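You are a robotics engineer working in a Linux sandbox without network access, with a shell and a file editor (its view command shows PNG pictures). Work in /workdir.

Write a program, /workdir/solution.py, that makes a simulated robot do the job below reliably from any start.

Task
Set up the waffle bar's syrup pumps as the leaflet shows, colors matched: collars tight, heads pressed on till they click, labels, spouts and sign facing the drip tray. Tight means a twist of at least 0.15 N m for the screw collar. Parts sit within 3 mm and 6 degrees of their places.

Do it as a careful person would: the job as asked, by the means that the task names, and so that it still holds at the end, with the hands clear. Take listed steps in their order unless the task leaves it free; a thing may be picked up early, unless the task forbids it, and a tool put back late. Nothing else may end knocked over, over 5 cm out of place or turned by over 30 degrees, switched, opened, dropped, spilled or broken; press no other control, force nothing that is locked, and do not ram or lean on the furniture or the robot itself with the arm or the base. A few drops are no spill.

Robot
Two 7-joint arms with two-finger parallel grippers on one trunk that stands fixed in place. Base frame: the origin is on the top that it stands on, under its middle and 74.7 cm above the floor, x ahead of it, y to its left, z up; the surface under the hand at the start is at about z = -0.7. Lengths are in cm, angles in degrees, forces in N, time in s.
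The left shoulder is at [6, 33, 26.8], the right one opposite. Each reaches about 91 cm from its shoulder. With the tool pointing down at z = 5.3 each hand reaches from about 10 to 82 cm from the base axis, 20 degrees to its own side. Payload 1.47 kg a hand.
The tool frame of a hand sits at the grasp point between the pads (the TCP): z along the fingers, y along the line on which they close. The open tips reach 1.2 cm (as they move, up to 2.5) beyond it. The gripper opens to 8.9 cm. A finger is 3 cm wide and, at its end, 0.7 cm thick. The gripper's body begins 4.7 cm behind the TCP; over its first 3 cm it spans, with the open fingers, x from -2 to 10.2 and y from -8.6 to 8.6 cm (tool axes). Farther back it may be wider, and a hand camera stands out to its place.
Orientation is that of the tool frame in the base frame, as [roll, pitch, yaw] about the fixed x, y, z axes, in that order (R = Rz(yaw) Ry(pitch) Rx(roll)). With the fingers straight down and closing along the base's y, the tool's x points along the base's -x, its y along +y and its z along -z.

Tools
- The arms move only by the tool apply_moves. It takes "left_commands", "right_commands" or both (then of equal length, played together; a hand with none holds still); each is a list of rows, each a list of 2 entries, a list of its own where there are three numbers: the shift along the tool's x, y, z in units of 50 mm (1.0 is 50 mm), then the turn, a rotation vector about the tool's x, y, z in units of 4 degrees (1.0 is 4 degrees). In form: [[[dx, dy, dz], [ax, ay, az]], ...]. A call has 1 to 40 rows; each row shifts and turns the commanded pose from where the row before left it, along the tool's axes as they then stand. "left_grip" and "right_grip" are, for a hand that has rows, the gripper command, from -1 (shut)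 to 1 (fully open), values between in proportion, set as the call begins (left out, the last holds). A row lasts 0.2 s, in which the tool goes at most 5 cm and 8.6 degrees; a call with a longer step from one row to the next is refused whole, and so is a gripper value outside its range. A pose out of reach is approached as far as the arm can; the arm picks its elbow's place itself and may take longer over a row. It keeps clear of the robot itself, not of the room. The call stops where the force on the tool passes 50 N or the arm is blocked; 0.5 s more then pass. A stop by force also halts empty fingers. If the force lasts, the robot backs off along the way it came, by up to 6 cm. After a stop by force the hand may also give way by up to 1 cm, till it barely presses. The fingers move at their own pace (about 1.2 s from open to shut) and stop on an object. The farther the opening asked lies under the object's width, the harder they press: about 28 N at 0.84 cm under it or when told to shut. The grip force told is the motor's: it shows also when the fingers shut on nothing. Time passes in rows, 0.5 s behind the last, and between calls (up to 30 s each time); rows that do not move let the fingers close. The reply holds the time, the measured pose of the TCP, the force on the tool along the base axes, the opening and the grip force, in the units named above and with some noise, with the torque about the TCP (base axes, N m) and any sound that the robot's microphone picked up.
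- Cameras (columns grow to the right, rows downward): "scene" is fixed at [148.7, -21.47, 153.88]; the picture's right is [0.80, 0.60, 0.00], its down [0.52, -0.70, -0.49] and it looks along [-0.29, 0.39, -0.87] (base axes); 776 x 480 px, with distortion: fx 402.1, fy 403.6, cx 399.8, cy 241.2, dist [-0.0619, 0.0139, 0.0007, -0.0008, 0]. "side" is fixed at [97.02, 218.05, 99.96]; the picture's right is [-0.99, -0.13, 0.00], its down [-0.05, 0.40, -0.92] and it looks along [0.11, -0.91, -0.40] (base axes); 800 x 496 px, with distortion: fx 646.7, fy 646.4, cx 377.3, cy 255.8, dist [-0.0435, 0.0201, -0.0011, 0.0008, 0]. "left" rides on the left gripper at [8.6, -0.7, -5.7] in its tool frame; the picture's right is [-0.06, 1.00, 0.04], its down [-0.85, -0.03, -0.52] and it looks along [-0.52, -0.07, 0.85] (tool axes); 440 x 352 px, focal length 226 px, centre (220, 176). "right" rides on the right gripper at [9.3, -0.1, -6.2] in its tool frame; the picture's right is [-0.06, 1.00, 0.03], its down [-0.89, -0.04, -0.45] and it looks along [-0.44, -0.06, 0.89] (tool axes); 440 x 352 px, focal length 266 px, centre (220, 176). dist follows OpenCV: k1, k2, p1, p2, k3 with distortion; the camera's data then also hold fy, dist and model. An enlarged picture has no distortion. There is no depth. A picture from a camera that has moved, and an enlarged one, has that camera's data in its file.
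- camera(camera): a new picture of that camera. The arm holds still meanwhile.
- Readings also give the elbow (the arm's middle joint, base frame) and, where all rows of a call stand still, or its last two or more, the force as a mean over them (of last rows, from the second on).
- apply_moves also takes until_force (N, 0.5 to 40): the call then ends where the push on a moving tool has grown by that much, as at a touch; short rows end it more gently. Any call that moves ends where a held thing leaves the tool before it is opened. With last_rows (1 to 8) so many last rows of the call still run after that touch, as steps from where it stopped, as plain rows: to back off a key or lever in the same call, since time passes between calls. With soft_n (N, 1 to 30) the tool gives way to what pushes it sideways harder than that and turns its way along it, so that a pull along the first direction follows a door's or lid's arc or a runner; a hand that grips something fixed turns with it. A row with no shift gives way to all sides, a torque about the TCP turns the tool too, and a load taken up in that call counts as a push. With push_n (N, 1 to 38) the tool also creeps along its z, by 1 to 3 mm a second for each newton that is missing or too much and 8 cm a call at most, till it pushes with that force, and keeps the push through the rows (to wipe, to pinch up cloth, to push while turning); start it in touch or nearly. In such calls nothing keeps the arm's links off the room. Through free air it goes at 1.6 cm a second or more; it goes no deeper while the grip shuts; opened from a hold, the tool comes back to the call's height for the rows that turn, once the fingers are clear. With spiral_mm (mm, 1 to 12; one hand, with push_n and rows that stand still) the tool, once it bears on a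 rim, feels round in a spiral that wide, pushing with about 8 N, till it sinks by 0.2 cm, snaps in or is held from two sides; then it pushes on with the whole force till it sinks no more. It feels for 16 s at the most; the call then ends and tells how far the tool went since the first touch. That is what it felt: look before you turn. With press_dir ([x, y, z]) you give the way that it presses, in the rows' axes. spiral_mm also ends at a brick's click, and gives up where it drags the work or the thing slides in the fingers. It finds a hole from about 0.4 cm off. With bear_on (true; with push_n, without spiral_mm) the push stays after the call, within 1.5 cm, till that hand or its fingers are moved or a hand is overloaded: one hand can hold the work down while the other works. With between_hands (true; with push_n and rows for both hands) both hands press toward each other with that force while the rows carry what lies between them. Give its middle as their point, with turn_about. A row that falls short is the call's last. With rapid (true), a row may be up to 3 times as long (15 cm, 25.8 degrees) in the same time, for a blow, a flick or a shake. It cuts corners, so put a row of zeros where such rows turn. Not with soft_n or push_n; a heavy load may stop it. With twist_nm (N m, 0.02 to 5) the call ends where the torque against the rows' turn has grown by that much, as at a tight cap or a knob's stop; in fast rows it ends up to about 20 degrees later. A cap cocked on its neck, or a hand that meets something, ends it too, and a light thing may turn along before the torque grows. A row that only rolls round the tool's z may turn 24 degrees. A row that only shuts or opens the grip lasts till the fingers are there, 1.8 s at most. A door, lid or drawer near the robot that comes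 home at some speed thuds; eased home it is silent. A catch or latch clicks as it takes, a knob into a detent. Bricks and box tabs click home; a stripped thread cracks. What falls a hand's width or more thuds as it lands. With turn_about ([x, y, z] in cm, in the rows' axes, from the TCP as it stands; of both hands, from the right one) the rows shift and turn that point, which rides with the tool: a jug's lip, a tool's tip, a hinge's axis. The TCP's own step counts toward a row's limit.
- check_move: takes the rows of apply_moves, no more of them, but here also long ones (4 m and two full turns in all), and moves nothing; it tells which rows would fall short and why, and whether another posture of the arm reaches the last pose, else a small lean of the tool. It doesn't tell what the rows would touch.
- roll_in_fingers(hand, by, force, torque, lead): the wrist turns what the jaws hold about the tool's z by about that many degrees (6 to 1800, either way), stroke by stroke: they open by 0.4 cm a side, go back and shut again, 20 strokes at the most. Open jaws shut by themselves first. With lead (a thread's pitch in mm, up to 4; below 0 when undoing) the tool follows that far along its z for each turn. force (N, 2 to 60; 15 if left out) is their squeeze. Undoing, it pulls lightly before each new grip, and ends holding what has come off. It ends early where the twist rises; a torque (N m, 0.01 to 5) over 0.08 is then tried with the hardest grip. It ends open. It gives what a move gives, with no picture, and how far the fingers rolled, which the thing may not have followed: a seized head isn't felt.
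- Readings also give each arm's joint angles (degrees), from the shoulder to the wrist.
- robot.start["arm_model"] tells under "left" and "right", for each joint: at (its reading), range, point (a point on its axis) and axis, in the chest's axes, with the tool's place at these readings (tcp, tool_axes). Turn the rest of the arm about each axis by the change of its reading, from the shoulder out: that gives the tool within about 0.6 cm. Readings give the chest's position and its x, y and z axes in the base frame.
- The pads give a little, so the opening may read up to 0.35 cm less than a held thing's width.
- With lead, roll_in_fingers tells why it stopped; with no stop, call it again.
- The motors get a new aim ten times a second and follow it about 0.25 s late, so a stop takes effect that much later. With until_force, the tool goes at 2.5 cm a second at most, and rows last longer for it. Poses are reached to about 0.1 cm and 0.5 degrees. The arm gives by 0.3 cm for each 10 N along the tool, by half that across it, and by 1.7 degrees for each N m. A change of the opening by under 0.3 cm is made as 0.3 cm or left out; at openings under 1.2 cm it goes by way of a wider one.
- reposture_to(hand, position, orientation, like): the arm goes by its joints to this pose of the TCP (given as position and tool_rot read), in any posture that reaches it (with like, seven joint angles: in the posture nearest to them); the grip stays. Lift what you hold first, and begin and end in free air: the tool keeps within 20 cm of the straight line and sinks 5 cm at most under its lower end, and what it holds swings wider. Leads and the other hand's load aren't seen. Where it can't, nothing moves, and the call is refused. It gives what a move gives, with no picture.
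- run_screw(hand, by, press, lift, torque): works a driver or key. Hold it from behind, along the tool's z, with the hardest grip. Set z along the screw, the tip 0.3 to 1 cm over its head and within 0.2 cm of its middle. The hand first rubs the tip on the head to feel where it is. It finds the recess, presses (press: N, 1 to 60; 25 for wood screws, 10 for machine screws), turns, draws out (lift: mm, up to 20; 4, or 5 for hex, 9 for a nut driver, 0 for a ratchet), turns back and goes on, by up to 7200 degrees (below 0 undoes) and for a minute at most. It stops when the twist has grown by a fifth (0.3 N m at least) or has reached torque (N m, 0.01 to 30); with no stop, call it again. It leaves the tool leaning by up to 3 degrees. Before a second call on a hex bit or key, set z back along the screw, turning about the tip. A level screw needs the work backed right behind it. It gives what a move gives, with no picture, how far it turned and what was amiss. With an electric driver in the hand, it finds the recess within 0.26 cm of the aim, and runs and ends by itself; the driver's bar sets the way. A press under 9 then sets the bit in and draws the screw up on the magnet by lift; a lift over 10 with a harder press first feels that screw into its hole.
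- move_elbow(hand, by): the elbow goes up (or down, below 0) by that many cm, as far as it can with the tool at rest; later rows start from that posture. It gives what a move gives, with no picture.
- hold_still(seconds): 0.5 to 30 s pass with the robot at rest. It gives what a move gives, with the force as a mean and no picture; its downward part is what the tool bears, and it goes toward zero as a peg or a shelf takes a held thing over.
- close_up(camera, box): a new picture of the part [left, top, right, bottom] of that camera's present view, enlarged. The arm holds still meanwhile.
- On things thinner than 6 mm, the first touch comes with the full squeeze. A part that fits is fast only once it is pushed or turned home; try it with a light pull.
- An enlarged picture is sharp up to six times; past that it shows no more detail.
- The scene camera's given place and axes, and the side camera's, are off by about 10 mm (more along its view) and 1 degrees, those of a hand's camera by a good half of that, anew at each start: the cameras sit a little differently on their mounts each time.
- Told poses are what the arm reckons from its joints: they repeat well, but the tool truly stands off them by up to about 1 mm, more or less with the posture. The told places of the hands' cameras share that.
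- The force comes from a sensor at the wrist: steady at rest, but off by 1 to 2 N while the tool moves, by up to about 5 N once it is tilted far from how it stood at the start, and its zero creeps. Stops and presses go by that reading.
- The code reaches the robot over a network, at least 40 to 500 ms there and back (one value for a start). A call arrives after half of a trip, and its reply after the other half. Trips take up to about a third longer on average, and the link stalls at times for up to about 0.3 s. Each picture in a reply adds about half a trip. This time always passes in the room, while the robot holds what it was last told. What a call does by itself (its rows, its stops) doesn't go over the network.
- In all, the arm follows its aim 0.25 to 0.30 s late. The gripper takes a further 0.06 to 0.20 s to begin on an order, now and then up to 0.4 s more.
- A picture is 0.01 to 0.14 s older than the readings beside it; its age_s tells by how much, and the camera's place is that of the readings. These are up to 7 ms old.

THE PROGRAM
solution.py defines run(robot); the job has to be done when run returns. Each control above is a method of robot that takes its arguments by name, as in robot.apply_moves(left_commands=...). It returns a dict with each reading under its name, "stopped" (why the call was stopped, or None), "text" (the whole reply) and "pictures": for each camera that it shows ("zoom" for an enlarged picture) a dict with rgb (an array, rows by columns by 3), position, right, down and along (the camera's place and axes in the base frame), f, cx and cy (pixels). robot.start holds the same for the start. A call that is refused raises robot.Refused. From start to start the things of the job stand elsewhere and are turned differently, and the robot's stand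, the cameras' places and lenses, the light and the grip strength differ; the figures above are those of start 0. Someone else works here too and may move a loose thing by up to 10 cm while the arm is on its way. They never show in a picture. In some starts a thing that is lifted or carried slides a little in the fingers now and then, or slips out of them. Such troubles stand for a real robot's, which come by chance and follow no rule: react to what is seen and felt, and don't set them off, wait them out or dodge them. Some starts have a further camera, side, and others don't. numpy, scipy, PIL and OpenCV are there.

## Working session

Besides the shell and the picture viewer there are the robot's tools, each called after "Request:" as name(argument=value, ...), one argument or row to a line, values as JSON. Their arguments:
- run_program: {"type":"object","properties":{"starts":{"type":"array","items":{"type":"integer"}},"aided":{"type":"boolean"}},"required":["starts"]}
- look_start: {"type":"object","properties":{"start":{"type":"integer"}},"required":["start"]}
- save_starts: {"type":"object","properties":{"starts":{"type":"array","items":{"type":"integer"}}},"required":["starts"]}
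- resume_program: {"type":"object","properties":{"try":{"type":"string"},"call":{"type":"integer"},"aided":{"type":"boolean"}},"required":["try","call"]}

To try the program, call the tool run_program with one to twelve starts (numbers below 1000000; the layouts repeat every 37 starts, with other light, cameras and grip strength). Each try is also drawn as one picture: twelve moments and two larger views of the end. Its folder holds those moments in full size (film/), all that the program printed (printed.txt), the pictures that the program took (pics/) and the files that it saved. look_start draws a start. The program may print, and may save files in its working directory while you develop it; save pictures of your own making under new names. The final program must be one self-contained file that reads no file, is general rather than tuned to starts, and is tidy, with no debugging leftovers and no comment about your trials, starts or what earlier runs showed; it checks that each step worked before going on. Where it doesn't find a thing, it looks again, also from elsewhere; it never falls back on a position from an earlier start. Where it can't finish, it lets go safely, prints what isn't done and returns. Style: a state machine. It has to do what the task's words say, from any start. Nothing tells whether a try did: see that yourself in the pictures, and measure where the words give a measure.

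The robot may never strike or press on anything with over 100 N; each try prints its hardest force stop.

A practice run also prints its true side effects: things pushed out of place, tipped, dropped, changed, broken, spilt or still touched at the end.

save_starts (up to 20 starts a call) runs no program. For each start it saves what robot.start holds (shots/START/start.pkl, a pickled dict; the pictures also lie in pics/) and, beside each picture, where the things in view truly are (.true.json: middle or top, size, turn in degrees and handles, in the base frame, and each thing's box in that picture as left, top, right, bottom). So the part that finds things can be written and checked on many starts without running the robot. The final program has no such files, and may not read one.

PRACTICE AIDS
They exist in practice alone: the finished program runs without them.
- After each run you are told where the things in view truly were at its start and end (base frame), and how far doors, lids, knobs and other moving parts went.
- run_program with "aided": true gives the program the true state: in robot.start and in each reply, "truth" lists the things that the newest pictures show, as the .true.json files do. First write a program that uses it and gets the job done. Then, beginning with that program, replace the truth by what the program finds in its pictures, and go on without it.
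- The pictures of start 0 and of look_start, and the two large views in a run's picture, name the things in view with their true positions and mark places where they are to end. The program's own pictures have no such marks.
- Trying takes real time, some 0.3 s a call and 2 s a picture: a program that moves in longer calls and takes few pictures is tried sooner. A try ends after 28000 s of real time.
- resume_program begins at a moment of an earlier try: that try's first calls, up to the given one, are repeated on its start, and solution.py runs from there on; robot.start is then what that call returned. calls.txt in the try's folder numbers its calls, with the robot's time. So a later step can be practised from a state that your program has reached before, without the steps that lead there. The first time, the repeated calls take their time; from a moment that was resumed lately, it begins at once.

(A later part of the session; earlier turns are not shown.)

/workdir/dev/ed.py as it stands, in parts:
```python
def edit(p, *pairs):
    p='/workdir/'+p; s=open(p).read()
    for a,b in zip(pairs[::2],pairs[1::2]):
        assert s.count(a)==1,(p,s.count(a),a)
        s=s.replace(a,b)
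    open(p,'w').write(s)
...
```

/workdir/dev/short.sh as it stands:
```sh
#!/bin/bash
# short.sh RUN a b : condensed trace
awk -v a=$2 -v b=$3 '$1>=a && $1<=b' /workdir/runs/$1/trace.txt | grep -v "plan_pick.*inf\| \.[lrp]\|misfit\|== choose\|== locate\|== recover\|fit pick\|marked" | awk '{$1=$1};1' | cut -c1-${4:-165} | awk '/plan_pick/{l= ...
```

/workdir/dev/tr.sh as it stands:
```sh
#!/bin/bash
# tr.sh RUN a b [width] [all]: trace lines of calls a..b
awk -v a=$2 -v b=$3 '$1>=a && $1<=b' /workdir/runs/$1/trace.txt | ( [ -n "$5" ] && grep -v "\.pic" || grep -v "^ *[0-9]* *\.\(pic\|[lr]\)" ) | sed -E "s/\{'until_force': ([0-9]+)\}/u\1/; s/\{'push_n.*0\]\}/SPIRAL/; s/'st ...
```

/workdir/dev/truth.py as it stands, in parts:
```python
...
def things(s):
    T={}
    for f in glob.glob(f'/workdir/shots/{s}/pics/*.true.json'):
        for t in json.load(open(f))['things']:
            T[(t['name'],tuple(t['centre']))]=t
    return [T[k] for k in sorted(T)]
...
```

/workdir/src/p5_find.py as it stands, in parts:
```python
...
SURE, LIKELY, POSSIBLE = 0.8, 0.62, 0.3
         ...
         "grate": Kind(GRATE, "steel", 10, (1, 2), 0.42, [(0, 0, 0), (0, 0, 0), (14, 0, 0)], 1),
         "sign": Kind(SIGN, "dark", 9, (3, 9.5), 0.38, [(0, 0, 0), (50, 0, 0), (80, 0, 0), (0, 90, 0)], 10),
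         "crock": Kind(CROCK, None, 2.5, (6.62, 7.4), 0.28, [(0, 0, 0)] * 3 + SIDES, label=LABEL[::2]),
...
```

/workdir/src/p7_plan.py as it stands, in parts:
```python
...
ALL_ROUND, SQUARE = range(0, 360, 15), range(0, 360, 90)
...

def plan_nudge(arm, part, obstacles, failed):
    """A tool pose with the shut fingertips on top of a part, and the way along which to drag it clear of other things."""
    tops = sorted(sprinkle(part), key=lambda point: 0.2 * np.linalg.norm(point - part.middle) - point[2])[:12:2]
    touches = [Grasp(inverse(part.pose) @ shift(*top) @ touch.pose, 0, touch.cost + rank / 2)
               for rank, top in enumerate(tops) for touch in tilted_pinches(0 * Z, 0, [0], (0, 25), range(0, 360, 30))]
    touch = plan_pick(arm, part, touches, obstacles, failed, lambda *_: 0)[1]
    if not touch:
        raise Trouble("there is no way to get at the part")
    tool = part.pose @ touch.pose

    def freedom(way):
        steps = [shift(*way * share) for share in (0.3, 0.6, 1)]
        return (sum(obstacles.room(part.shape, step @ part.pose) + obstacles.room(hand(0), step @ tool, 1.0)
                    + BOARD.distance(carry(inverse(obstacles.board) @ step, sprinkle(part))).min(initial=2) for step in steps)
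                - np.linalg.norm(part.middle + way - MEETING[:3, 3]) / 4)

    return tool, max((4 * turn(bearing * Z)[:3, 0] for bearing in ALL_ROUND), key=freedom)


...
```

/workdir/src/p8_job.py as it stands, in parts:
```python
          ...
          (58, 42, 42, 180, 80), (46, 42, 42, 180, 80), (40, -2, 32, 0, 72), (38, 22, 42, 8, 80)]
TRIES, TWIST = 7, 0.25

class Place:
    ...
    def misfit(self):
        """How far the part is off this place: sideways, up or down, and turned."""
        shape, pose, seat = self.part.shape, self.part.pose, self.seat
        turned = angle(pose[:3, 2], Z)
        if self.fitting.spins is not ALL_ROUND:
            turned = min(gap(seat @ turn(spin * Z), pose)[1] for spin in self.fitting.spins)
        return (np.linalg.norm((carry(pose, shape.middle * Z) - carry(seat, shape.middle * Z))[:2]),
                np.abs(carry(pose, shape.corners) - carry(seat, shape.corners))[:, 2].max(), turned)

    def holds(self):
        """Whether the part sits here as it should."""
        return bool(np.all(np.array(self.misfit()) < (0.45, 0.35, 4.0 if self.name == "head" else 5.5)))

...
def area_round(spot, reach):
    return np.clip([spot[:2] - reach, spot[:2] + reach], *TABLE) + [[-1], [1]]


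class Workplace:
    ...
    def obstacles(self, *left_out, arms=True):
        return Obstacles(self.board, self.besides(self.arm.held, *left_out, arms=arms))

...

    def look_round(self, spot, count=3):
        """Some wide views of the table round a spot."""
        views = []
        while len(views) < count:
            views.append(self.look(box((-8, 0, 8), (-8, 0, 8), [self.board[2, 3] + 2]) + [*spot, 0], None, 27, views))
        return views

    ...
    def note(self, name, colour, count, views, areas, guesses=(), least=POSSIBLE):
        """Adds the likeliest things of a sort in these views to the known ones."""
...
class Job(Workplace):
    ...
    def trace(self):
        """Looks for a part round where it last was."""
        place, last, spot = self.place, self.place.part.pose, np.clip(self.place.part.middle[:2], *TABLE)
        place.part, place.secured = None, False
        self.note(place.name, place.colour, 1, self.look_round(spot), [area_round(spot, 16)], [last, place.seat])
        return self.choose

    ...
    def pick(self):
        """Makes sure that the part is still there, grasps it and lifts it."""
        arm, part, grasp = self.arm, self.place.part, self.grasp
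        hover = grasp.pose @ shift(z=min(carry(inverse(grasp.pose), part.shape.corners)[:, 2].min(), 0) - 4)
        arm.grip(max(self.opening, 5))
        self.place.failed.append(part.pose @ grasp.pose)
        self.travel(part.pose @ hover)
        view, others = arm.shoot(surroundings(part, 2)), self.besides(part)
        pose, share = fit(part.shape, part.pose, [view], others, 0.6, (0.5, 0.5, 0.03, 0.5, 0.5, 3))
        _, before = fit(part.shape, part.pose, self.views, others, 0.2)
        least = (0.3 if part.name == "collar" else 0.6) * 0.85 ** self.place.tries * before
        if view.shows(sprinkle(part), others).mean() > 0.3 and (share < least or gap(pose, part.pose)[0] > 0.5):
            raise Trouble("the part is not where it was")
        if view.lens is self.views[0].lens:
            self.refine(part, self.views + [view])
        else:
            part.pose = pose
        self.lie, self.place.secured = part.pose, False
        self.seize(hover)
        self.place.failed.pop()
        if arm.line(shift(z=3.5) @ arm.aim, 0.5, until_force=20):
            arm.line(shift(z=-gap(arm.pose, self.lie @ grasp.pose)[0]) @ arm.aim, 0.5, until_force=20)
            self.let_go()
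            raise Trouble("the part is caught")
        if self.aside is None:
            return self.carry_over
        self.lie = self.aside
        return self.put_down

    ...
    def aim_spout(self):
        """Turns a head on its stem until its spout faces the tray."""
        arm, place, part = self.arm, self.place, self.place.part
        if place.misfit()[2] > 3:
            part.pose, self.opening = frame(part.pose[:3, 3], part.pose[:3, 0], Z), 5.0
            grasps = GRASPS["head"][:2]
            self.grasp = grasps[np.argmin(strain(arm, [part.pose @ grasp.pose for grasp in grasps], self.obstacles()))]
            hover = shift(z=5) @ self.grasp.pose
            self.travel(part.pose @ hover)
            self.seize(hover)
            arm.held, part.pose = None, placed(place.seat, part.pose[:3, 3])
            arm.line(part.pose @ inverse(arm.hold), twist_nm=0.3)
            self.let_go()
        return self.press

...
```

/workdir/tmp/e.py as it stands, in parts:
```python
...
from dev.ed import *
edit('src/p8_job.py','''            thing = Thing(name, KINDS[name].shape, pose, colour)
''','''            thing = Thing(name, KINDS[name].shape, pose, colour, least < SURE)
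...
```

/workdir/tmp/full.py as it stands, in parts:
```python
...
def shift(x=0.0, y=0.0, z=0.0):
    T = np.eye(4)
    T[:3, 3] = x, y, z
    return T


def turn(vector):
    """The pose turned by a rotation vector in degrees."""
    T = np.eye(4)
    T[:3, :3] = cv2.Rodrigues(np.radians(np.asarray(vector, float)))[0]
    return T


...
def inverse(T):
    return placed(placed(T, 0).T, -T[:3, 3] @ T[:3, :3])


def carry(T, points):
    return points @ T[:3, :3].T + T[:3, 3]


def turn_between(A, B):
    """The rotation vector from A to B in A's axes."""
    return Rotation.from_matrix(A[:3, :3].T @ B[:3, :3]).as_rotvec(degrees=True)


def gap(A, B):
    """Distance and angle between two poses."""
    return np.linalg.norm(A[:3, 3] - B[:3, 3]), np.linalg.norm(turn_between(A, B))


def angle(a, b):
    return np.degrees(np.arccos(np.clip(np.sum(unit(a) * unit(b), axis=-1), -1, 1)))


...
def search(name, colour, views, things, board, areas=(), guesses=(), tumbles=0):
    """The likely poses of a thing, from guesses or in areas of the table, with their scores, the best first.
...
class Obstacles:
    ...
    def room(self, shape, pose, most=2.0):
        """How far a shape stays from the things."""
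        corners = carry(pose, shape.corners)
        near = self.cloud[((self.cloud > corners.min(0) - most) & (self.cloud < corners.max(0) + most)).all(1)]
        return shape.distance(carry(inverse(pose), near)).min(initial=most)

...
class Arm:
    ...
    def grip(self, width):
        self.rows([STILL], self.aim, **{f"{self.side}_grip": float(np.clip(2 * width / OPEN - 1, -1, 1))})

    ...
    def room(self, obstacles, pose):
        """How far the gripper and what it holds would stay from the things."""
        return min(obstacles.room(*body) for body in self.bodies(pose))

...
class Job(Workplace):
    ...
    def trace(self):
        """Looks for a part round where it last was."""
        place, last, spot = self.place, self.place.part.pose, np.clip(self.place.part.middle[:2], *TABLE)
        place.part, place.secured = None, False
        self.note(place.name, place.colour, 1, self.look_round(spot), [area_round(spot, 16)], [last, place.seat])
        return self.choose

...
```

View /workdir/tmp/m.png

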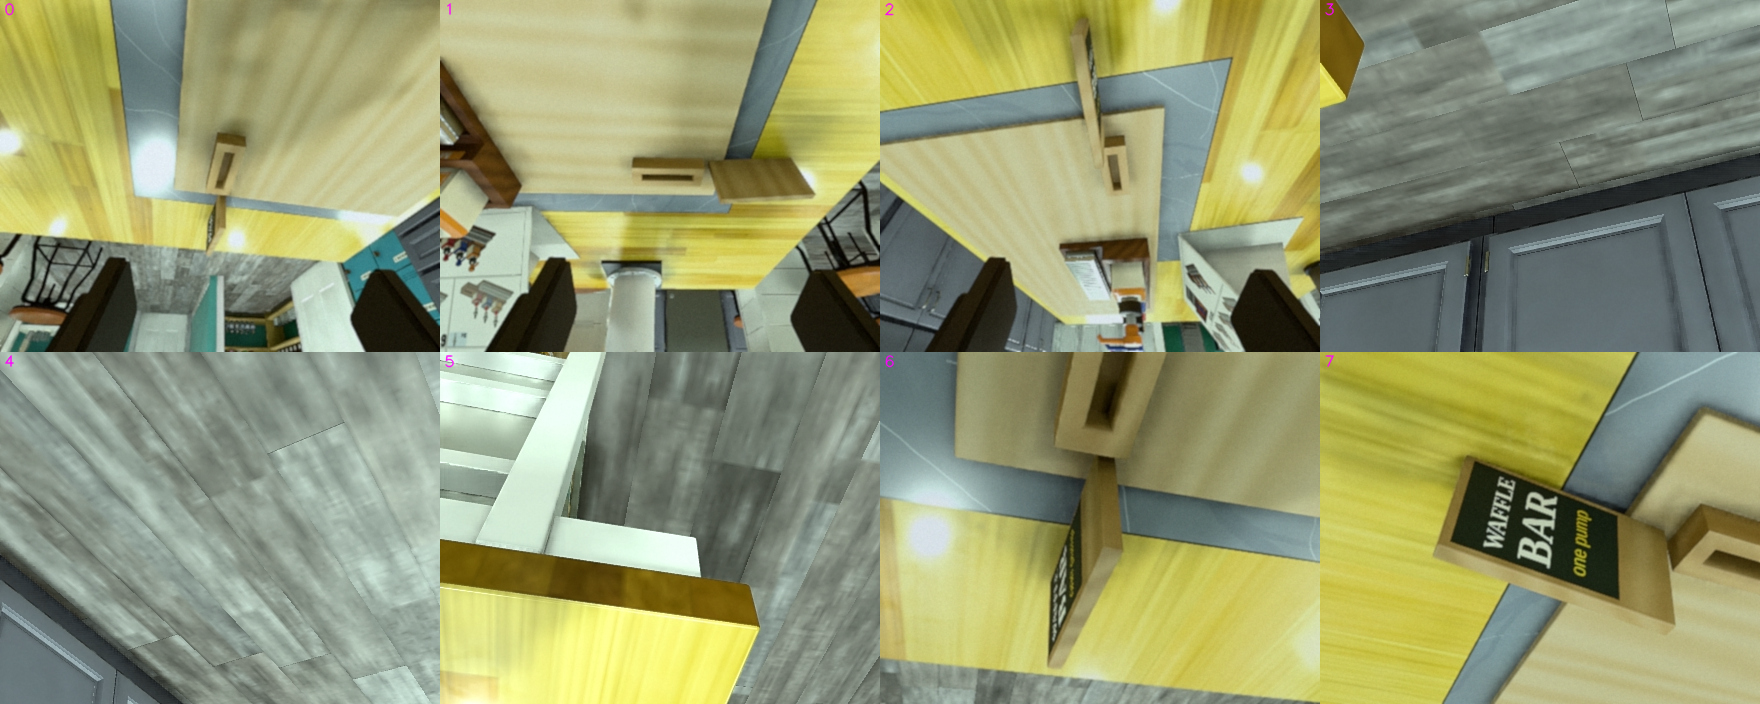

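```bash
cd /workdir && sed -n 59,229p src/p5_find.py; grep -n "PAINTS" -A28 src/p4_sight.py | sed -n 1,45p; grep -n "def contrast" -A26 src/p4_sight.py
```

```text
def candidates(kind, glow, things, low, high):
    """Poses within a box, whose floor is the table, at which a kind of thing covers patches of a paint."""
    grain = max(0.6, kind.shape.radius / 10)
    grid = np.stack(np.meshgrid(*map(np.arange, low, high, (grain, grain, 1.5 * grain))), -1).reshape(-1, 3)
    heat = glow(grid[:, None]) ** 4
    warm = np.argsort(-heat)[:8000]
    grid, heat = grid[warm], heat[warm] * outside(things, grid[warm], 0.5) + 1e-12
    hull = kind.shape.corners[ConvexHull(kind.shape.corners).vertices]

    def score(turns, places):
        over = (turns[:, 2] @ hull.T).min(1) + places[:, 2] - low[2]
        spots = np.einsum("nij,kj->nki", turns, kind.spots) + places[:, None]
        return glow(spots) * ramp(over, -2.5, -0.5) * ramp(over, 8, 1.5)

    count = 4000
    rests = CHANCE.integers(len(kind.rests), size=count)
    turns = (Rotation.from_euler("z", CHANCE.uniform(0, 360, (count, 1)), degrees=True) * kind.rests[rests]).as_matrix()
    places = grid[CHANCE.choice(len(grid), count, p=heat / heat.sum())]
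    places = places - np.einsum("nij,nj->ni", turns, CHANCE.choice(kind.spots, count))
    middles = places + turns @ kind.shape.middle
    seeds = []
    for i in np.argsort(-score(turns, places))[:1000]:
        peers = [k for k in seeds if rests[k] == rests[i]]
        near = [k for k in peers if np.linalg.norm(middles[k] - middles[i]) < 1.5 + kind.shape.radius / 2]
        if len(peers) < 36 / len(kind.rests) and len(near) < 2 and all(np.trace(turns[k].T @ turns[i]) < 2.7 for k in near):
            seeds.append(i)
    turns, places, tries = turns[seeds], places[seeds], 30
    centre = kind.spots.mean(0)
    for size in np.geomspace(1, 0.15, 7):
        steps = CHANCE.normal(0, size, (len(seeds), tries, 6)) * (np.arange(tries) > 0)[:, None]
        twist = steps[..., 3:].reshape(-1, 3) * [kind.wobble, kind.wobble, 18]
        tried = Rotation.from_rotvec(twist, degrees=True).as_matrix() @ np.repeat(turns, tries, 0)
        moved = np.repeat(places + turns @ centre, tries, 0) + 1.2 * grain * steps[..., :3].reshape(-1, 3) - tried @ centre
        scores = score(tried, moved).reshape(-1, tries)
        best = scores.argmax(1) + tries * np.arange(len(seeds))
        turns, places, scores = tried[best], moved[best], scores.max(1)
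    return [frame(places[i], turns[i, :, 0], turns[i, :, 2]) for i in np.argsort(-scores) if scores[i] > 0.4 * scores.max()]


def flat_guesses(views, things, low, high, level):
    """Poses in an area at which the sign, lying flat with its upper face on some level, has edges along all four rims."""
    grain, found = 0.2, []
    grid = np.stack(np.meshgrid(*map(np.arange, np.subtract(low, 5), np.add(high, 5), (grain, grain)), level), -1)[:, :, 0]
    edges, counts = 0, 0.5
    for view in views:
        down, right = np.gradient(view.colours(grid).mean(-1))
        doubled, seen = (right + 1j * down) ** 2, view.shows(grid.reshape(-1, 3), things, 0.4).reshape(down.shape)
        edges, counts = edges + seen * doubled / (np.abs(doubled) + 0.03 ** 2), counts + seen
    for spin in range(0, 180, 4):
        across, rims = (edges / counts * np.exp(-2j * np.radians(spin))).real, []
        corners = np.int32(carry(turn(spin * Z), loop(2.8, 5, 0))[:, :2] / grain + 30.5)
        for k in range(4):
            rim = cv2.line(np.zeros((61, 61)), corners[k - 1], corners[k], 1.0, 2)
            rims.append(cv2.filter2D(across * (-1) ** k, -1, rim / rim.sum()))
        scores = np.min(rims, 0) + 0.3 * np.mean(rims, 0)
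        found.append((scores.max(), shift(*grid.reshape(-1, 3)[scores.argmax()]) @ turn(spin * Z) @ turn(90 * X) @ shift(0, -0.4, -5)))
    return [pose for _, pose in distinct(sorted(found, key=lambda each: -each[0]))[:3]]


def edge_shares(shape, groups, pose, views, things):
    """How clearly the views show each group of a shape's edge points, and how many of these they should show."""
    size = groups.max() + 1
    hits, counts = np.zeros((2, size))
    for view in views:
        which = view.outline(shape, pose, things)
        if len(which):
            _, places, strengths, _ = view.edges(carry(pose, shape.points[which]), shape.tangents[which] @ pose[:3, :3].T, 0.2)
            hits += np.bincount(groups[which], (strengths * np.exp(-0.5 * (places / 0.1) ** 2)).max(1), size)
            counts += np.bincount(groups[which], None, size)
    return hits / (counts + 10), counts


def weakest_rim(pose, views, things):
    """How well the views show the least clear of the sign's rims; one of them may be hidden."""
    x, _, z = (SIGN.points / (2.8, 1, 5) - Z).T
    shares, counts = edge_shares(SIGN, np.argmax([x, -x, z, -z], axis=0), pose, views, things)
    return np.sort(shares)[int(counts.min() < 15)]


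def way_up(pose, views, things):
    """A collar's pose with its wide mouth and its narrow hole at the ends where the views show them."""
    inner = np.int32(np.linalg.norm(COLLAR.points[:, :2], axis=1) < 1.7)
    return max(pose, pose @ shift(*2 * COLLAR.middle) @ turn(180 * X), key=lambda way: edge_shares(COLLAR, inner, way, views, things)[0][1])


def over_floor(board, points):
    """How far points are from the board or, beside it, the table."""
    local = carry(inverse(board), points)
    return np.minimum(BOARD.distance(local), local[:, 2] + 0.8)


def tumbled(shape, pose):
    """A pose shifted and turned by chance."""
    middle = shift(*carry(pose, shape.middle))
    return middle @ shift(*CHANCE.normal((0, 0, 0.3), 0.6)) @ turn(CHANCE.normal(0, 50 / shape.radius, 3)) @ inverse(middle) @ pose


def search(name, colour, views, things, board, areas=(), guesses=(), tumbles=0):
    """The likely poses of a thing, from guesses or in areas of the table, with their scores, the best first.

    While none is sure, the best ones are tumbled so many times, since a thing may lean on others in any way.
    """
    kind = KINDS[name]
    leaflets = [thing for thing in things if thing.name == "leaflet"]
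    alike = [thing for thing in things if thing.name in ("links", "hand") or thing in leaflets and not colour
             or thing.name in KINDS and (KINDS[thing.name].paint, thing.colour) == (kind.paint, colour)]
    glow, level, tilt = Glow(views, colour or kind.paint, kind.breadth, alike), board[2, 3] - 0.8, 2 * kind.wobble + 0.01

    def settled(guess, reach=max(0.8, kind.shape.radius / 7)):
        pose, share = fit(kind.shape, guess, views, things, reach, (1, 1, 0.3, tilt, tilt, 15))
        skin = carry(pose, kind.shape.skin)
        lift = over_floor(board, skin).min()
        afloat = ramp(abs(lift), 0.2, 0.6) * (lift < 0 or outside(things, skin, 0.3).all())
        sunk = ramp(outside(things if angle(pose[:3, 2], Z) > 30 else leaflets, skin[::5], -0.4).mean(), 0.95, 0.8)
        screens = things + [Thing(name, kind.shape, pose)] * (name == "crock")
        proof = weakest_rim(pose, views, things) if name == "sign" else glow.where_seen(carry(pose, kind.spots), screens)
        return share * np.sqrt(proof) * (1 - 0.25 * afloat) * (1 - 0.5 * sunk) / kind.par, pose

    found = [settled(guess) for guess in guesses] + [settled(guess, 0.5) for guess in guesses[:1]]
    for low, high in areas:
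        for guess in candidates(kind, glow, things, (*low, level), (*high, level + 11)):
            lift = over_floor(board, carry(guess, kind.shape.corners)).min()
            found.append(settled(shift(z=-lift * (abs(lift) < 1.2)) @ guess))
        if name == "sign":
            found += [settled(guess) for rise in (0.8, 1.6, 2.4) for guess in flat_guesses(views, things, low, high, level + rise)]
    found.sort(key=lambda each: -each[0])
    for _ in range(tumbles):
        if found[0][0] < SURE:
            found += [settled(tumbled(kind.shape, pose)) for _, pose in found[:3] for _ in range(12)]
            found.sort(key=lambda each: -each[0])
    return found


def distinct(found):
    """Those of some scored poses that are not close to a better one."""
    return [(score, pose) for k, (score, pose) in enumerate(found) if all(gap(pose, better)[0] > 3 for _, better in found[:k])]


def onto_slits(pose, views, things):
    """The grate's pose, slid along its length until all its slits lie on dark stripes."""
    along = np.arange(-24, 24, 0.05)
    points, stripes = carry(pose, box(along, (-1.2, -0.4, 0.4, 1.2), [1.35])), 0
    for view in views:
        light = view.colours(points).reshape(len(along), -1).mean(1)
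        dark = np.minimum(np.roll(light, 10), np.roll(light, -10)) - light
        stripes += (np.tanh(dark.clip(0) / 0.1) - 0.3) * view.shows(points, things).reshape(len(along), -1).all(1)
    slips = np.arange(-12, 12, 0.05)
    return pose @ shift(slips[np.argmax(np.interp(slips[:, None, None] + SLITS[:, None] + (-0.15, 0, 0.15), along, stripes).sum((1, 2)))])


def wears(paint, pose, patch, views, things):
    """How much of a patch that faces a thing's -y has this paint, in any light; None where no view shows it."""
    paint, points, values = paint.replace("orange", "amber"), carry(pose, patch), []
    for view in views:
        if angle(-pose[:3, 1], view.pose[:3, 3] - points.mean(0)) < 72:
            values += list(paint_match(paint, view.colours(points[view.shows(points, things)])))
    return np.mean(values) if len(values) > len(patch) / 3 else None


MARKS = {"crock": ([LABEL], [turn(spin * Z) for spin in (0, 90, 180, 270)]),
         "sign": ([box(np.linspace(-2.1, 2.1, 7), [-0.42], np.linspace(*band, 5)) for band in ((3.3, 6.7), (8.2, 9.3))],
                  [turn(spin * Z) @ end for end in (shift(z=10) @ turn(180 * Y), np.eye(4)) for spin in (180, 0)])}


def marked_way(part, views, things):
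    """A part's pose with its label or face where the views show it, and whether they leave no doubt of that."""
    patches, ways = MARKS[part.name]
    shares = [[wears(part.colour or "slate", part.pose @ way, patch, views, things) for patch in patches] for way in ways]
    scores = np.array([sum(0.17 if share is None else share for share in each) for each in shares])
    second, first = np.argsort(scores, kind="stable")[-2:]
    return part.pose @ ways[first], scores[first] > scores[second] + 0.1
101:    def contrast(self, paint, size, things):
102-        """A picture of where a paint stands out in patches under so many cm wide, beside one of what the things leave free."""
103-        free = np.ones(self.logs.shape[:2], np.float32)
104-        for thing in [*self.screens, *things]:
105-            for corners in thing.shape.solids:
106-                pixels, depth = self.project(carry(thing.pose, corners))
107-                if (depth > 1).sum() > 2:
108-                    cv2.fillConvexPoly(free, cv2.convexHull(pixels[depth > 1].astype(np.int32)), 0)
109-        free = cv2.erode(free, np.ones((5, 5)))
110-        match = paint_match(paint, self.logs - self.lens.cast) * free
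111-        span = int(size * self.focus / self.pose[2, 3]) + 1
112-        around = cv2.blur(match, (2 * span,) * 2) / (cv2.blur(free, (2 * span,) * 2) + 0.01)
113-        broad = cv2.morphologyEx(match, cv2.MORPH_OPEN, np.ones((span | 1,) * 2))
114-        return np.dstack([(match - np.maximum(around, broad)) * free, free])
115-
116-    def outline(self, shape, pose, things):
117-        """Which of a shape's edge points this view should show."""
118-        eye = carry(inverse(pose), self.pose[:3, 3])
119-        facing = np.einsum("nkd,nd->nk", shape.faces, eye - shape.points) > 0
120-        which = np.flatnonzero(np.where(shape.sharp, facing.any(1), facing[:, 0] != facing[:, 1]))
121-        points = carry(pose, shape.points[which])
122-        which = which[self.frames(points) if shape is self.fingers.shape else self.shows(points, things)]
123-        return which[~shape.hides(shape.points[which], eye, -0.01)]
124-
125-    def edges(self, points, tangents, reach):
126-        """Looks across the projected edges for edges in the picture, as far as the reach in cm.
127-
```

```bash
cd /workdir && python - <<'E'
import glob,re,numpy as np,collections
D=collections.defaultdict(list)
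for f in glob.glob('runs/0[23][0189]_start[23]??/trace.txt'):
    st=''
    for l in open(f):
        if ' == ' in l: st=l.split()[2]
        m=re.search(r' search (\w+) .*?\[([\d.]+)[,\]].*ERR\[([^\]]*)\] tilt ([\d.]+)/(\d+)',l)
        if m and st in('locate','trace','check','take_stock'):
            e=np.linalg.norm([float(x) for x in m[3].split()])
            D[m[1],st if st!='take_stock' else 'locate',e<1].append((float(m[2]),int(m[5])))
for k in sorted(D):
    v=sorted(D[k]); print(k,len(v),'median',v[len(v)//2][0],'low',v[:6] if k[2] else '', 'high',v[-6:] if not k[2] else '')
print([v for v in D['sign','locate',True] if v[1]>20],[v for v in D['sign','trace',True]])
E
```

```text
('barrel', 'check', np.True_) 140 median 0.82 low [(0.34, 0), (0.35, 0), (0.51, 0), (0.52, 0), (0.55, 0), (0.56, 0)] high 
('barrel', 'locate', np.False_) 10 median 0.27 low  high [(0.26, 81), (0.27, 0), (0.29, 0), (0.33, 0), (0.4, 0), (0.47, 81)]
('barrel', 'locate', np.True_) 162 median 1.37 low [(0.43, 81), (0.78, 65), (0.81, 81), (0.82, 4), (0.83, 81), (0.86, 0)] high 
('barrel', 'trace', np.False_) 3 median 0.39 low  high [(0.34, 0), (0.39, 0), (0.49, 0)]
('barrel', 'trace', np.True_) 11 median 1.39 low [(0.5, 0), (1.15, 88), (1.16, 81), (1.18, 81), (1.24, 81), (1.39, 81)] high 
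('collar', 'check', np.True_) 137 median 0.95 low [(0.61, 0), (0.65, 0), (0.66, 0), (0.69, 0), (0.71, 0), (0.72, 0)] high 
('collar', 'locate', np.False_) 14 median 0.46 low  high [(0.48, 0), (0.49, 180), (0.57, 0), (0.58, 0), (0.85, 0), (0.86, 0)]
('collar', 'locate', np.True_) 165 median 1.16 low [(0.63, 0), (0.67, 0), (0.76, 0), (0.8, 0), (0.87, 0), (0.9, 0)] high 
('collar', 'trace', np.False_) 4 median 1.15 low  high [(0.65, 0), (0.87, 180), (1.15, 180), (1.28, 0)]
('collar', 'trace', np.True_) 16 median 1.17 low [(0.72, 180), (0.97, 0), (1.0, 0), (1.05, 0), (1.07, 0), (1.14, 0)] high 
('crock', 'check', np.True_) 143 median 0.95 low [(0.59, 0), (0.62, 0), (0.63, 0), (0.66, 0), (0.69, 0), (0.7, 0)] high 
('crock', 'locate', np.False_) 3 median 0.67 low  high [(0.53, 0), (0.67, 90), (0.86, 90)]
('crock', 'locate', np.True_) 191 median 1.02 low [(0.43, 90), (0.44, 90), (0.74, 0), (0.74, 0), (0.77, 90), (0.77, 90)] high 
('crock', 'trace', np.False_) 3 median 0.47 low  high [(0.28, 44), (0.47, 0), (0.71, 0)]
('crock', 'trace', np.True_) 12 median 1.08 low [(0.51, 90), (0.61, 89), (0.88, 90), (1.0, 0), (1.0, 90), (1.06, 90)] high 
('grate', 'check', np.False_) 1 median 0.66 low  high [(0.66, 2)]
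('grate', 'check', np.True_) 48 median 1.03 low [(0.83, 0), (0.83, 0), (0.87, 0), (0.88, 0), (0.91, 0), (0.93, 0)] high 
('grate', 'locate', np.False_) 2 median 1.15 low  high [(1.0, 0), (1.15, 0)]
('grate', 'locate', np.True_) 64 median 1.06 low [(0.79, 0), (0.86, 0), (0.9, 0), (0.9, 0), (0.92, 0), (0.93, 0)] high 
('grate', 'trace', np.False_) 1 median 0.5 low  high [(0.5, 11)]
('grate', 'trace', np.True_) 6 median 1.11 low [(0.9, 8), (0.96, 0), (1.08, 0), (1.11, 0), (1.15, 0), (1.21, 0)] high 
('head', 'check', np.True_) 138 median 0.95 low [(0.64, 1), (0.65, 1), (0.7, 0), (0.71, 1), (0.73, 0), (0.73, 0)] high 
('head', 'locate', np.False_) 1 median 0.88 low  high [(0.88, 0)]
('head', 'locate', np.True_) 181 median 1.09 low [(0.57, 180), (0.65, 180), (0.66, 180), (0.78, 0), (0.78, 0), (0.8, 0)] high 
('head', 'trace', np.True_) 12 median 0.98 low [(0.77, 75), (0.8, 180), (0.84, 165), (0.86, 180), (0.87, 75), (0.94, 0)] high 
('sign', 'check', np.True_) 43 median 1.33 low [(1.02, 0), (1.04, 0), (1.07, 0), (1.07, 0), (1.09, 0), (1.14, 0)] high 
('sign', 'locate', np.False_) 11 median 0.54 low  high [(0.54, 96), (0.56, 96), (0.59, 96), (0.62, 96), (0.64, 96), (0.75, 96)]
('sign', 'locate', np.True_) 99 median 1.18 low [(0.84, 0), (0.93, 0), (0.96, 0), (0.97, 0), (0.97, 0), (0.99, 95)] high 
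('sign', 'trace', np.False_) 3 median 0.5 low  high [(0.23, 96), (0.5, 96), (0.69, 96)]
('sign', 'trace', np.True_) 4 median 1.27 low [(0.76, 95), (0.99, 90), (1.27, 90), (1.31, 98)] high 
('tray', 'check', np.True_) 48 median 1.18 low [(0.9, 0), (0.99, 0), (1.02, 0), (1.08, 0), (1.11, 0), (1.11, 0)] high 
('tray', 'locate', np.True_) 52 median 1.01 low [(0.77, 0), (0.8, 0), (0.83, 0), (0.84, 0), (0.85, 0), (0.87, 0)] high 
('tray', 'trace', np.True_) 2 median 1.16 low [(1.08, 0), (1.16, 0)] high 
[(1.48, 90), (0.99, 95), (1.44, 98), (1.06, 96), (0.99, 96), (1.0, 96), (1.26, 90)] [(1.27, 90), (0.76, 95), (1.31, 98), (0.99, 90)]
```

```bash
cd /workdir && for r in 324 337 342 343; do n=$(grep "does not sit right" runs/031_start$r/trace.txt | tail -1 | awk '{print $1}'); echo "--- $r"; awk -v a=$((n-42)) -v b=$n '$1>=a && $1<=b' runs/031_start$r/trace.txt | grep "hold\|misfit\|refine\|snap\|above\|== \(press\|hand\)\|caddy" | awk '{$1=$1};1' | cut -c1-170 | tail -9; done; grep "search crock.*\[0.4[34]\|search crock.*\[0.\(67\|86\).*/90" runs/031*/trace.txt | awk '{$1=$1};1' | cut -c1-190
```

```text
--- 324
632 == hand_over [blue pump's head] left 2483s
635 hold 0.63 0.46 vs grasp [-4.62 -0. 1.32] [73.4 56.3 84.5] ERR[0.07 0.05 0.01] tilt 41.9/39 yaw 53.0
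649 caddy 1 share 0.77 [ 0.05 -0.12] 0.1 stray 0.17 ERR[ 0.03 -0.12 -0.15] tilt 0.0/0 yaw 90.0
650 hold 0.58 0.56 vs grasp [0.01 0. 0.06] [0. 0. 0.] ERR[-0.1 -0.01 -0.16] tilt 0.1/3 yaw 89.0
652 above 0.99
661 !r apply 1 [42.93, -10.71, 17.26] [-179.4, -0.7, 0.0] F [0.4, -0.8, 14.2] w 2.81 {'heard': 'snap'}
672 caddy 2 share 0.74 [ 0.04 -0.13] 0.2 stray 0.20 ERR[ 0.03 -0.14 -0.15] tilt 0.0/0 yaw 90.0
672 refine head [ 42.96 -10.84 13.09] z[0.02 0.09 1. ] yaw88.1 ERR[-0.01 -0.1 0. ] tilt 5.2/3 yaw 89.0
672 misfit [0.03 0.2 5.56]
--- 337
589 caddy 1 share 0.80 [-0.06 -0.03] 0.0 stray 0.07 ERR[-0.01 -0.04 -0.03] tilt 0.0/0 yaw 84.0
590 hold 0.46 0.56 vs grasp [0.02 0. 0.08] [0. 0. 0.] ERR[ 0.14 -0.26 -0.07] tilt 0.1/2 yaw 90.0
592 above 1.05
604 == press [blue pump's head] right 2383s
616 !r apply 1 [42.94, 0.49, 17.45] [179.7, -0.9, 60.1] F [1.0, -0.1, 0.6] w 0.0 {'stopped': 'the force on the tool passed its limit at 50 N (the readings are from after 
626 caddy 2 share 0.68 [-0.03 -0.01] 0.0 stray 0.03 ERR[ 0.02 -0.02 -0.03] tilt 0.0/0 yaw 84.0
626 refine head [42.99 0.6 12.52] z[ 0. -0. 1.] yaw90.8 ERR[-0.01 0.03 -0.03] tilt 0.0/1 yaw 90.0
626 misfit [0.05 0. 6.78]
--- 342
827 caddy 1 share 0.69 [ 0.06 -0.04] 0.1 stray 0.09 ERR[-0.04 -0.08 -0. ] tilt 0.0/0 yaw 84.0
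828 hold 0.63 0.63 vs grasp [-0.01 0. -0.11] [0. 0. 0.] ERR[-0.14 -0.05 0.1 ] tilt 0.2/0 yaw 84.0
830 above 1.05
841 == press [red pump's head] left 3122s
855 !l apply 1 [40.81, 4.06, 17.33] [-179.4, -1.5, -59.9] F [0.6, -2.5, 22.8] w 0.0 {'heard': 'snap'}
865 caddy 2 share 0.55 [-0. -0.06] 0.2 stray 0.12 ERR[-0.09 -0.01 -0. ] tilt 0.0/0 yaw 84.0
865 refine head [40.92 3.84 12.42] z[-0.01 0.07 1. ] yaw83.1 ERR[-0.02 -0.01 0.01] tilt 4.2/1 yaw 84.0
865 misfit [0.09 0.14 4.39]
--- 343
678 caddy 1 share 0.84 [-0.05 0.01] 0.1 stray 0.07 ERR[-0.06 -0.03 -0.03] tilt 0.0/0 yaw 95.0
679 hold 0.67 0.64 vs grasp [-0. 0. -0.] [0. 0. 0.] ERR[-0. -0.05 0.03] tilt 0.1/0 yaw 95.0
681 above 1.03
692 == press [red pump's head] left 2523s
706 !l apply 1 [41.41, 11.18, 17.83] [-179.6, -1.4, -45.1] F [-0.6, 0.5, 25.8] w 0.0 {'heard': 'snap'}
716 caddy 2 share 0.74 [0. 0.03] 0.0 stray 0.04 ERR[-0.01 -0. -0.03] tilt 0.0/0 yaw 95.0
716 refine head [41.52 11.05 12.97] z[-0.03 0.07 1. ] yaw94.6 ERR[-0.02 0.01 0.06] tilt 4.4/1 yaw 95.0
716 misfit [0.12 0.17 4.45]
```

```bash
cd /workdir && n=$(grep "did not get there" runs/031_start343/trace.txt | head -1 | awk '{print $1}'); dev/tr.sh 031_start343 $((n-8)) $((n+3)) 190 all | cut -c1-190 | grep -v "pic"; echo; n=$(grep "does not go in" runs/031_start338/trace.txt | head -1 | awk '{print $1}'); dev/short.sh 031_start338 $((n-30)) $((n+25)) | head -30; echo;  n=$(grep "does not sit right" runs/031_start324/trace.txt | head -1 | awk '{print $1}'); dev/short.sh 031_start324 $((n-32)) $((n+8)) | head -24
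```

```text
 316 .l repos 0 [48.18, 31.14, 13.75] [-178.4, 18.2, 26.1] F [1.1, 0.6, 0.4] w 8.88 
 318 .l repos 0 [42.06, 36.66, 13.69] [-178.4, 18.2, 106.5] F [0.9, 0.9, 0.5] w 8.88 
 319 search barrel [1.48, 0.42, 0.33, 0.13] [41.6 25.53 0.93] z[0.04 0.99 0.16] yaw-34.8 ERR[0.01 -0.04 0.13] tilt 81.0/81 yaw 176.0 0.7s
 319 refine barrel [41.6 25.53 0.93] z[0.04 0.99 0.16] yaw-34.9 ERR[0.01 -0.04 0.12] tilt 81.0/81 yaw 176.0
 319 misfit [19.31 12.2 81.01]
 319 == plan [red barrel] left 1235s
 320 .l apply 1 {'left_grip': 0.12} [42.08, 36.64, 13.69] [-178.4, 18.1, 106.3] F [1.1, 1.1, 0.5] w 5.0 
 321 .l apply 1 [42.1, 36.64, 14.7] [-178.4, 18.1, 106.2] F [1.1, 1.3, 0.6] w 5.0 
 322 .l repos 0 [42.1, 36.91, 14.51] [179.4, -11.1, -92.1] F [0.8, 1.0, 0.4] w 5.0 
 323 !l apply 13 u10 [42.13, 36.87, 9.02] [179.3, -11.2, -92.0] F [1.3, 0.8, 1.7] w 5.0 {'TOUCH'}
 323 TROUBLE the left arm did not get there: stopped in row 13 (left hand): the force on the tool changed by as much as was asked; the commanded pose now lies on the row's line, as far along
 323 == recover [red barrel] left 1253s
 324 .l apply 1 {'left_grip': 0.26} [42.07, 36.86, 8.98] [179.3, -11.2, -92.0] F [0.7, 0.8, 0.3] w 5.6 
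 325 .l apply 6 [42.16, 37.78, 13.91] [179.4, -11.2, -92.0] F [0.7, 0.9, 0.3] w 5.6 
 325 == choose [red barrel] left 1255s
 325 == locate [red barrel] left 1255s
 326 .l apply 1 [42.13, 37.76, 14.39] [179.3, -11.1, -92.0] F [1.0, 0.9, 0.5] w 5.6 

105 search grate [1.21, 0.91, 0.29, 0.24] [61.63 2.64 -0.03] z[-0. 0. 1.] yaw-90.3 ERR[0.12 0.04 0.07] tilt 0.2/0 yaw 89.0 2.4s
111 search grate [1.25, 0.79, 0.61, 0.5] [61.65 2.64 -0.05] z[0. 0. 1.] yaw89.7 ERR[0.15 0.04 0.05] tilt 0.3/0 yaw 89.0 2.7s
111 refine grate [61.65 2.64 -0.08] z[0. 0. 1.] yaw89.7 ERR[0.15 0.04 0.02] tilt 0.0/0 yaw 89.0
111 == plan [grate] right 610s
111 plan_pick right 4.6 [61.66 3.64 2.73] z[-0. -0. -1.] yaw89.7 7.6000000000000005 0.8s
111 == pick [grate] right 612s
115 refine grate [61.63 2.61 -0.08] z[0. 0. 1.] yaw89.8 ERR[0.13 0.01 0.02] tilt 0.0/0 yaw 89.0
120 fit __init__ 1 share 0.81 [ 0. -0.08 0.12] 0.5
121 == carry_over [grate] right 634s
125 caddy 1 share 0.70 [-0.04 0.08] 0.0 stray 0.09
126 hold 0.94 0.46 vs grasp [ 0.02 0. -0.06] [0. 0. 0.] ERR[ 0.1 0.05 -0.04] tilt 0.2/0 yaw 89.0
127 == insert [grate] right 648s
128 !r apply 15 {'until_force': 4} [50.03, -2.26, 5.17] [-179.8, 0.2, 89.1] F [-0.3, 0.0, 0.7] w 5.4 {'stopped': 'TOUCH'}
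128 above 0.61
129 !r apply 4 {'push_n': 10, 'spiral_mm': 4, 'press_dir': [0.0, 0.0, 1.0]} [50.78, -2.65, 5.15] [179.5, -0.2, 89.3] F [2.0, 6.0, 5.0] w 5.4 {'the right tool went si
129 above 0.58
129 TROUBLE the part does not go in
129 == put_down [grate] right 672s
133 !r apply 21 {'until_force': 4} [63.73, -19.53, 2.68] [-180.0, -0.1, 89.9] F [0.0, 0.1, -0.2] w 5.4 {'stopped': 'TOUCH'}
143 search grate [1.31, 0.91, 0.88, 0.78] [ 63.77 -20.47 -0.01] z[-0.01 -0. 1. ] yaw89.9 ERR[0.06 0.03 0.09] tilt 0.6/0 yaw 90.0 2.8s
143 refine grate [ 63.76 -20.46 -0.08] z[-0. -0. 1.] yaw89.9 ERR[0.06 0.04 0.02] tilt 0.0/0 yaw 90.0
143 == plan [grate] right 716s
143 plan_pick right 3.7 [ 63.76 -20.46 2.73] z[ 0. 0. -1.] yaw-90.1 7.6000000000000005 0.7s
143 == pick [grate] right 716s
147 refine grate [ 63.77 -20.46 -0.08] z[-0. -0. 1.] yaw90.0 ERR[0.07 0.04 0.02] tilt 0.0/0 yaw 90.0
152 fit __init__ 1 share 0.83 [0.02 0.03 0.15] 0.2
153 == carry_over [grate] right 738s

82 search grate [1.04, 0.66, 0.55, 0.12] [63.71 -3.35 0.77] z[0.02 0. 1. ] yaw-87.4 ERR[ 0.02 -0.15 -0.03] tilt 1.0/0 yaw 93.0 2.6s
82 refine grate [63.69 -3.36 0.66] z[-0. 0. 1.] yaw-87.2 ERR[-0.01 -0.16 -0.14] tilt 0.0/0 yaw 93.0
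82 == plan [grate] right 586s
82 plan_pick right 5.9 [63.69 -3.36 3.47] z[ 0. -0. -1.] yaw-87.2 7.6000000000000005 0.8s
82 == pick [grate] right 587s
86 refine grate [63.69 -3.35 0.66] z[-0. 0. 1.] yaw-87.3 ERR[-0.01 -0.15 -0.14] tilt 0.0/0 yaw 93.0
91 fit __init__ 1 share 0.60 [ 0.03 -0.13 0.06] 0.7
92 == carry_over [grate] right 612s
96 caddy 1 share 0.64 [-0.1 -0.01] 0.2 stray 0.17
97 hold 0.92 0.5 vs grasp [0. 0. 0.04] [0. 0. 0.] ERR[ 0.23 -8.84 -0.08] tilt 0.2/0 yaw -88.0
98 == insert [grate] right 633s
99 !r apply 16 {'until_force': 4} [52.02, -9.81, 5.87] [179.9, -0.4, 92.3] F [0.9, 0.3, -1.4] w 5.41 {'stopped': 'TOUCH'}
99 above 0.46
101 == check [grate] right 641s
109 caddy 2 share 0.69 [-0.06 -0.02] 0.1 stray 0.08 ERR[ 0.03 -0.1 -0.15] tilt 0.0/0 yaw 93.0
109 search grate [0.66] [51.96 -9.57 2.8 ] z[ 0.01 -0.03 1. ] yaw92.2 ERR[ 0.26 -8.6 -0.3 ] tilt 1.9/2 yaw -88.0 0.2s
109 refine grate [51.7 -2.88 3.03] z[ 0.01 -0.03 1. ] yaw92.2 ERR[ 0.01 -1.91 -0.07] tilt 1.8/2 yaw -88.0
109 TROUBLE the part does not sit right
115 search grate [1.15, 0.43, 0.37, 0.36] [51.64 -1.05 3.14] z[-0.01 -0.04 1. ] yaw-87.9 ERR[-0.07 -0.08 0.04] tilt 2.1/2 yaw -88.0 2.2s
115 refine grate [51.64 -1.04 3.14] z[-0. -0.03 1. ] yaw-87.9 ERR[-0.06 -0.07 0.04] tilt 2.0/2 yaw -88.0
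115 == plan [grate] right 669s
115 plan_pick right 7.2 [51.63 -1.14 5.96] z[ 0. 0.03 -1. ] yaw92.1 6.1000000000000005 1.0s
115 == pick [grate] right 670s
```

```bash
cd /workdir && grep -h "== hand_over\|== put_down\|== nudge\|== seek" runs/031_*/trace.txt | sed 's/.*== //; s/\(red\|blue\|orange\) pump.s //; s/].*//' | sort | uniq -c; grep -l "leant\|lean" runs/031_*/trace.txt; grep -c REFUSED runs/031_*/trace.txt | tr '\n' ' '; grep -h "plan_pick" runs/031_*/trace.txt | awk '{print $NF}' | tr -d s | sort -n | tail -3; cat > tmp/e1.py <<'E'
from dev.ed import *
edit('src/p8_job.py',
'''        """How far the part is off this place: sideways, up or down, and turned."""
        shape, pose, seat = self.part.shape, self.part.pose, self.seat
        turned = angle(pose[:3, 2], Z)
        if self.fitting.spins is not ALL_ROUND:
            turned = min(gap(seat @ turn(spin * Z), pose)[1] for spin in self.fitting.spins)
        return (np.linalg.norm((carry(pose, shape.middle * Z) - carry(seat, shape.middle * Z))[:2]),
                np.abs(carry(pose, shape.corners) - carry(seat, shape.corners))[:, 2].max(), turned)
''','''        """How far the part is off this place: sideways, up or down, tilted and spun."""
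        shape, pose, seat, spins = self.part.shape, self.part.pose, self.seat, self.fitting.spins
        return (np.linalg.norm((carry(pose, shape.middle * Z) - carry(seat, shape.middle * Z))[:2]),
                np.abs(carry(pose, shape.corners) - carry(seat, shape.corners))[:, 2].max(),
                angle(pose[:3, 2], Z),
                0 if spins is ALL_ROUND else min(abs(turn_between(seat @ turn(spin * Z), pose)[2]) for spin in spins))
''',
'(0.45, 0.35, 4.0 if self.name == "head" else 5.5)','(0.45, 0.35, 5.5, 3.2 if self.name == "head" else 5.0)',
'if place.misfit()[2] > 3:','if place.misfit()[3] > 2:',
'''    def look_round(self, spot, count=3):
        """Some wide views of the table round a spot."""
        views = []
        while len(views) < count:
''','''    def look_round(self, spot, count=3, earlier=()):
        """The earlier views and so many more wide ones of the table round a spot."""
        views = list(earlier)
        for _ in range(count):
''',
'''        place.part, place.secured = None, False
        self.note(place.name, place.colour, 1, self.look_round(spot), [area_round(spot, 16)], [last, place.seat])
''','''        place.part, place.secured, views, known = None, False, [], len(self.things)
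        for least, reaches in ((SURE, [16]), (LIKELY, [9, 16]), (POSSIBLE, [9, 16, 26])):
            if len(self.things) == known:
                views = self.look_round(spot, 3, views)
                self.note(place.name, place.colour, 1, views, [area_round(spot, reach) for reach in reaches], [last, place.seat], least)
''',
'''"""Looks for a part round where it last was."""''','''"""Looks for a part round where it last was, from more and more sides."""''',
'''        hover = grasp.pose @ shift(z=min(carry(inverse(grasp.pose), part.shape.corners)[:, 2].min(), 0) - 4)
        arm.grip(max(self.opening, 5))
''','''        arm.grip(max(self.opening, 5))
        hover = plan_hover(arm, part, grasp, self.obstacles(part))
''',
'TRIES, TWIST = 7, 0.25','TRIES, TWIST = 9, 0.25')
edit('src/p7_plan.py','''def plan_nudge(''','''def plan_hover(arm, part, grasp, obstacles):
    """The nearest pose behind a grasp, in the part's frame, down to which the hand can come past the part and other things."""
    behind = min(carry(inverse(grasp.pose), part.shape.corners)[:, 2].min(), 0)
    hovers = [grasp.pose @ shift(z=behind - back) for back in (4, 6, 8)]
    return max(hovers, key=lambda hover: min(0.3, *(arm.room(obstacles, shift(z=up) @ part.pose @ hover) for up in (0, 3))))


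def plan_nudge(''')
edit('src/p5_find.py','"dark", 9, (3, 9.5), 0.38,','"dark", 9, (3, 9.5), 0.44,')
E
PYTHONPATH=. python tmp/e1.py; cat dev/t_sign.py
```

```text
      4 hand_over [collar
      8 hand_over [head
      2 hand_over [sign
      1 nudge [sign
      1 put_down [barrel
      4 put_down [crock
      1 put_down [grate
      3 put_down [sign
      3 seek [None
      2 seek [crock
      5 seek [sign
runs/031_start330/trace.txt
runs/031_start335/trace.txt
runs/031_start324/trace.txt:0 runs/031_start330/trace.txt:0 runs/031_start333/trace.txt:0 runs/031_start334/trace.txt:0 runs/031_start335/trace.txt:0 runs/031_start337/trace.txt:1 runs/031_start338/trace.txt:1 runs/031_start340/trace.txt:1 runs/031_start342/trace.txt:0 runs/031_start343/trace.txt:0 runs/031_start345/trace.txt:0 runs/031_start352/trace.txt:0 8.6
8.9
9.2
from dev.full import *
import glob
for f in sorted(glob.glob('runs/'+sys.argv[1])):
    run=f[5:]
    lines=[l for l in open(f+'/trace.txt') if '== ' in l]
    for l,l2 in zip(lines,lines[1:]):
        if ('locate [sign' in l or 'check [sign' in l):
            a,b=int(l.split()[0]),int(l2.split()[0])
            job,calls,st=load(run,a); part=job.named('sign')
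            if not part: continue
            part=part[0]
            V=pics(job,calls,a+1,b); V=V[:3] if 'locate' in l else V[::2]
            job.arm=job.arms[V[0].lens is job.arms[1].lens]; job.arms[0].readings.update(calls[V[0].n][3])
            Dev.truth=dict(enumerate(sum([v.truth or [] for v in V],[])))
            O=job.besides(part)
            f_=search('sign',None,V,O,job.board,[area_round(part.middle,SIGN.radius)]*('locate' in l),[part.pose],tumbles=4*('locate' in l))
            sc,part.pose=f_[0]
            job.refine(part,V)
            m,sure=marked_way(part,V,O)
            print(run[-3:],l.split()[2],b,round(sc,2),'rim',round(weakest_rim(part.pose,V,O),2),pv(m),sure,terr('sign',part.pose),flush=True)
```

```bash
cd /workdir && for r in 330 335; do grep "lean" runs/031_start$r/trace.txt | awk '{$1=$1};1' | cut -c1-420 | head -4; done; grep -h REFUSED runs/031_*/trace.txt | awk '{$1=$1};1'| cut -c1-260; grep -l "seek .[a-z]* pump's crock" runs/031_*/trace.txt
```

```text
37 !l repos 0 [36.05, 58.02, 30.02] [-179.8, 0.1, -89.8] F [-0.1, 0.0, 0.0] w 8.88 {'the left upper arm leant on something, up to 10 N': ''}
509 !l repos 0 [61.79, 20.37, 16.91] [174.8, 13.2, -101.6] F [-0.7, -1.4, 0.5] w 8.88 {'the left upper arm leant on something, up to 10 N': ''}
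571 REFUSED reposture_to {} [50.1 4.6 40. ] [ 0. 19. 4. 98. 79. 108. 108.] it found no way there; nothing moved
308 REFUSED reposture_to {} [42.2 4.5 22.2] [ 37. -1. 2. 127. 36. 40. 105.] it found no way there; nothing moved
363 REFUSED reposture_to {} [41.7 -2.8 25.2] [ 17. 40. 6. 79. 52. 113. -131.] it found no way there; nothing moved
runs/031_start335/trace.txt
runs/031_start340/trace.txt
```

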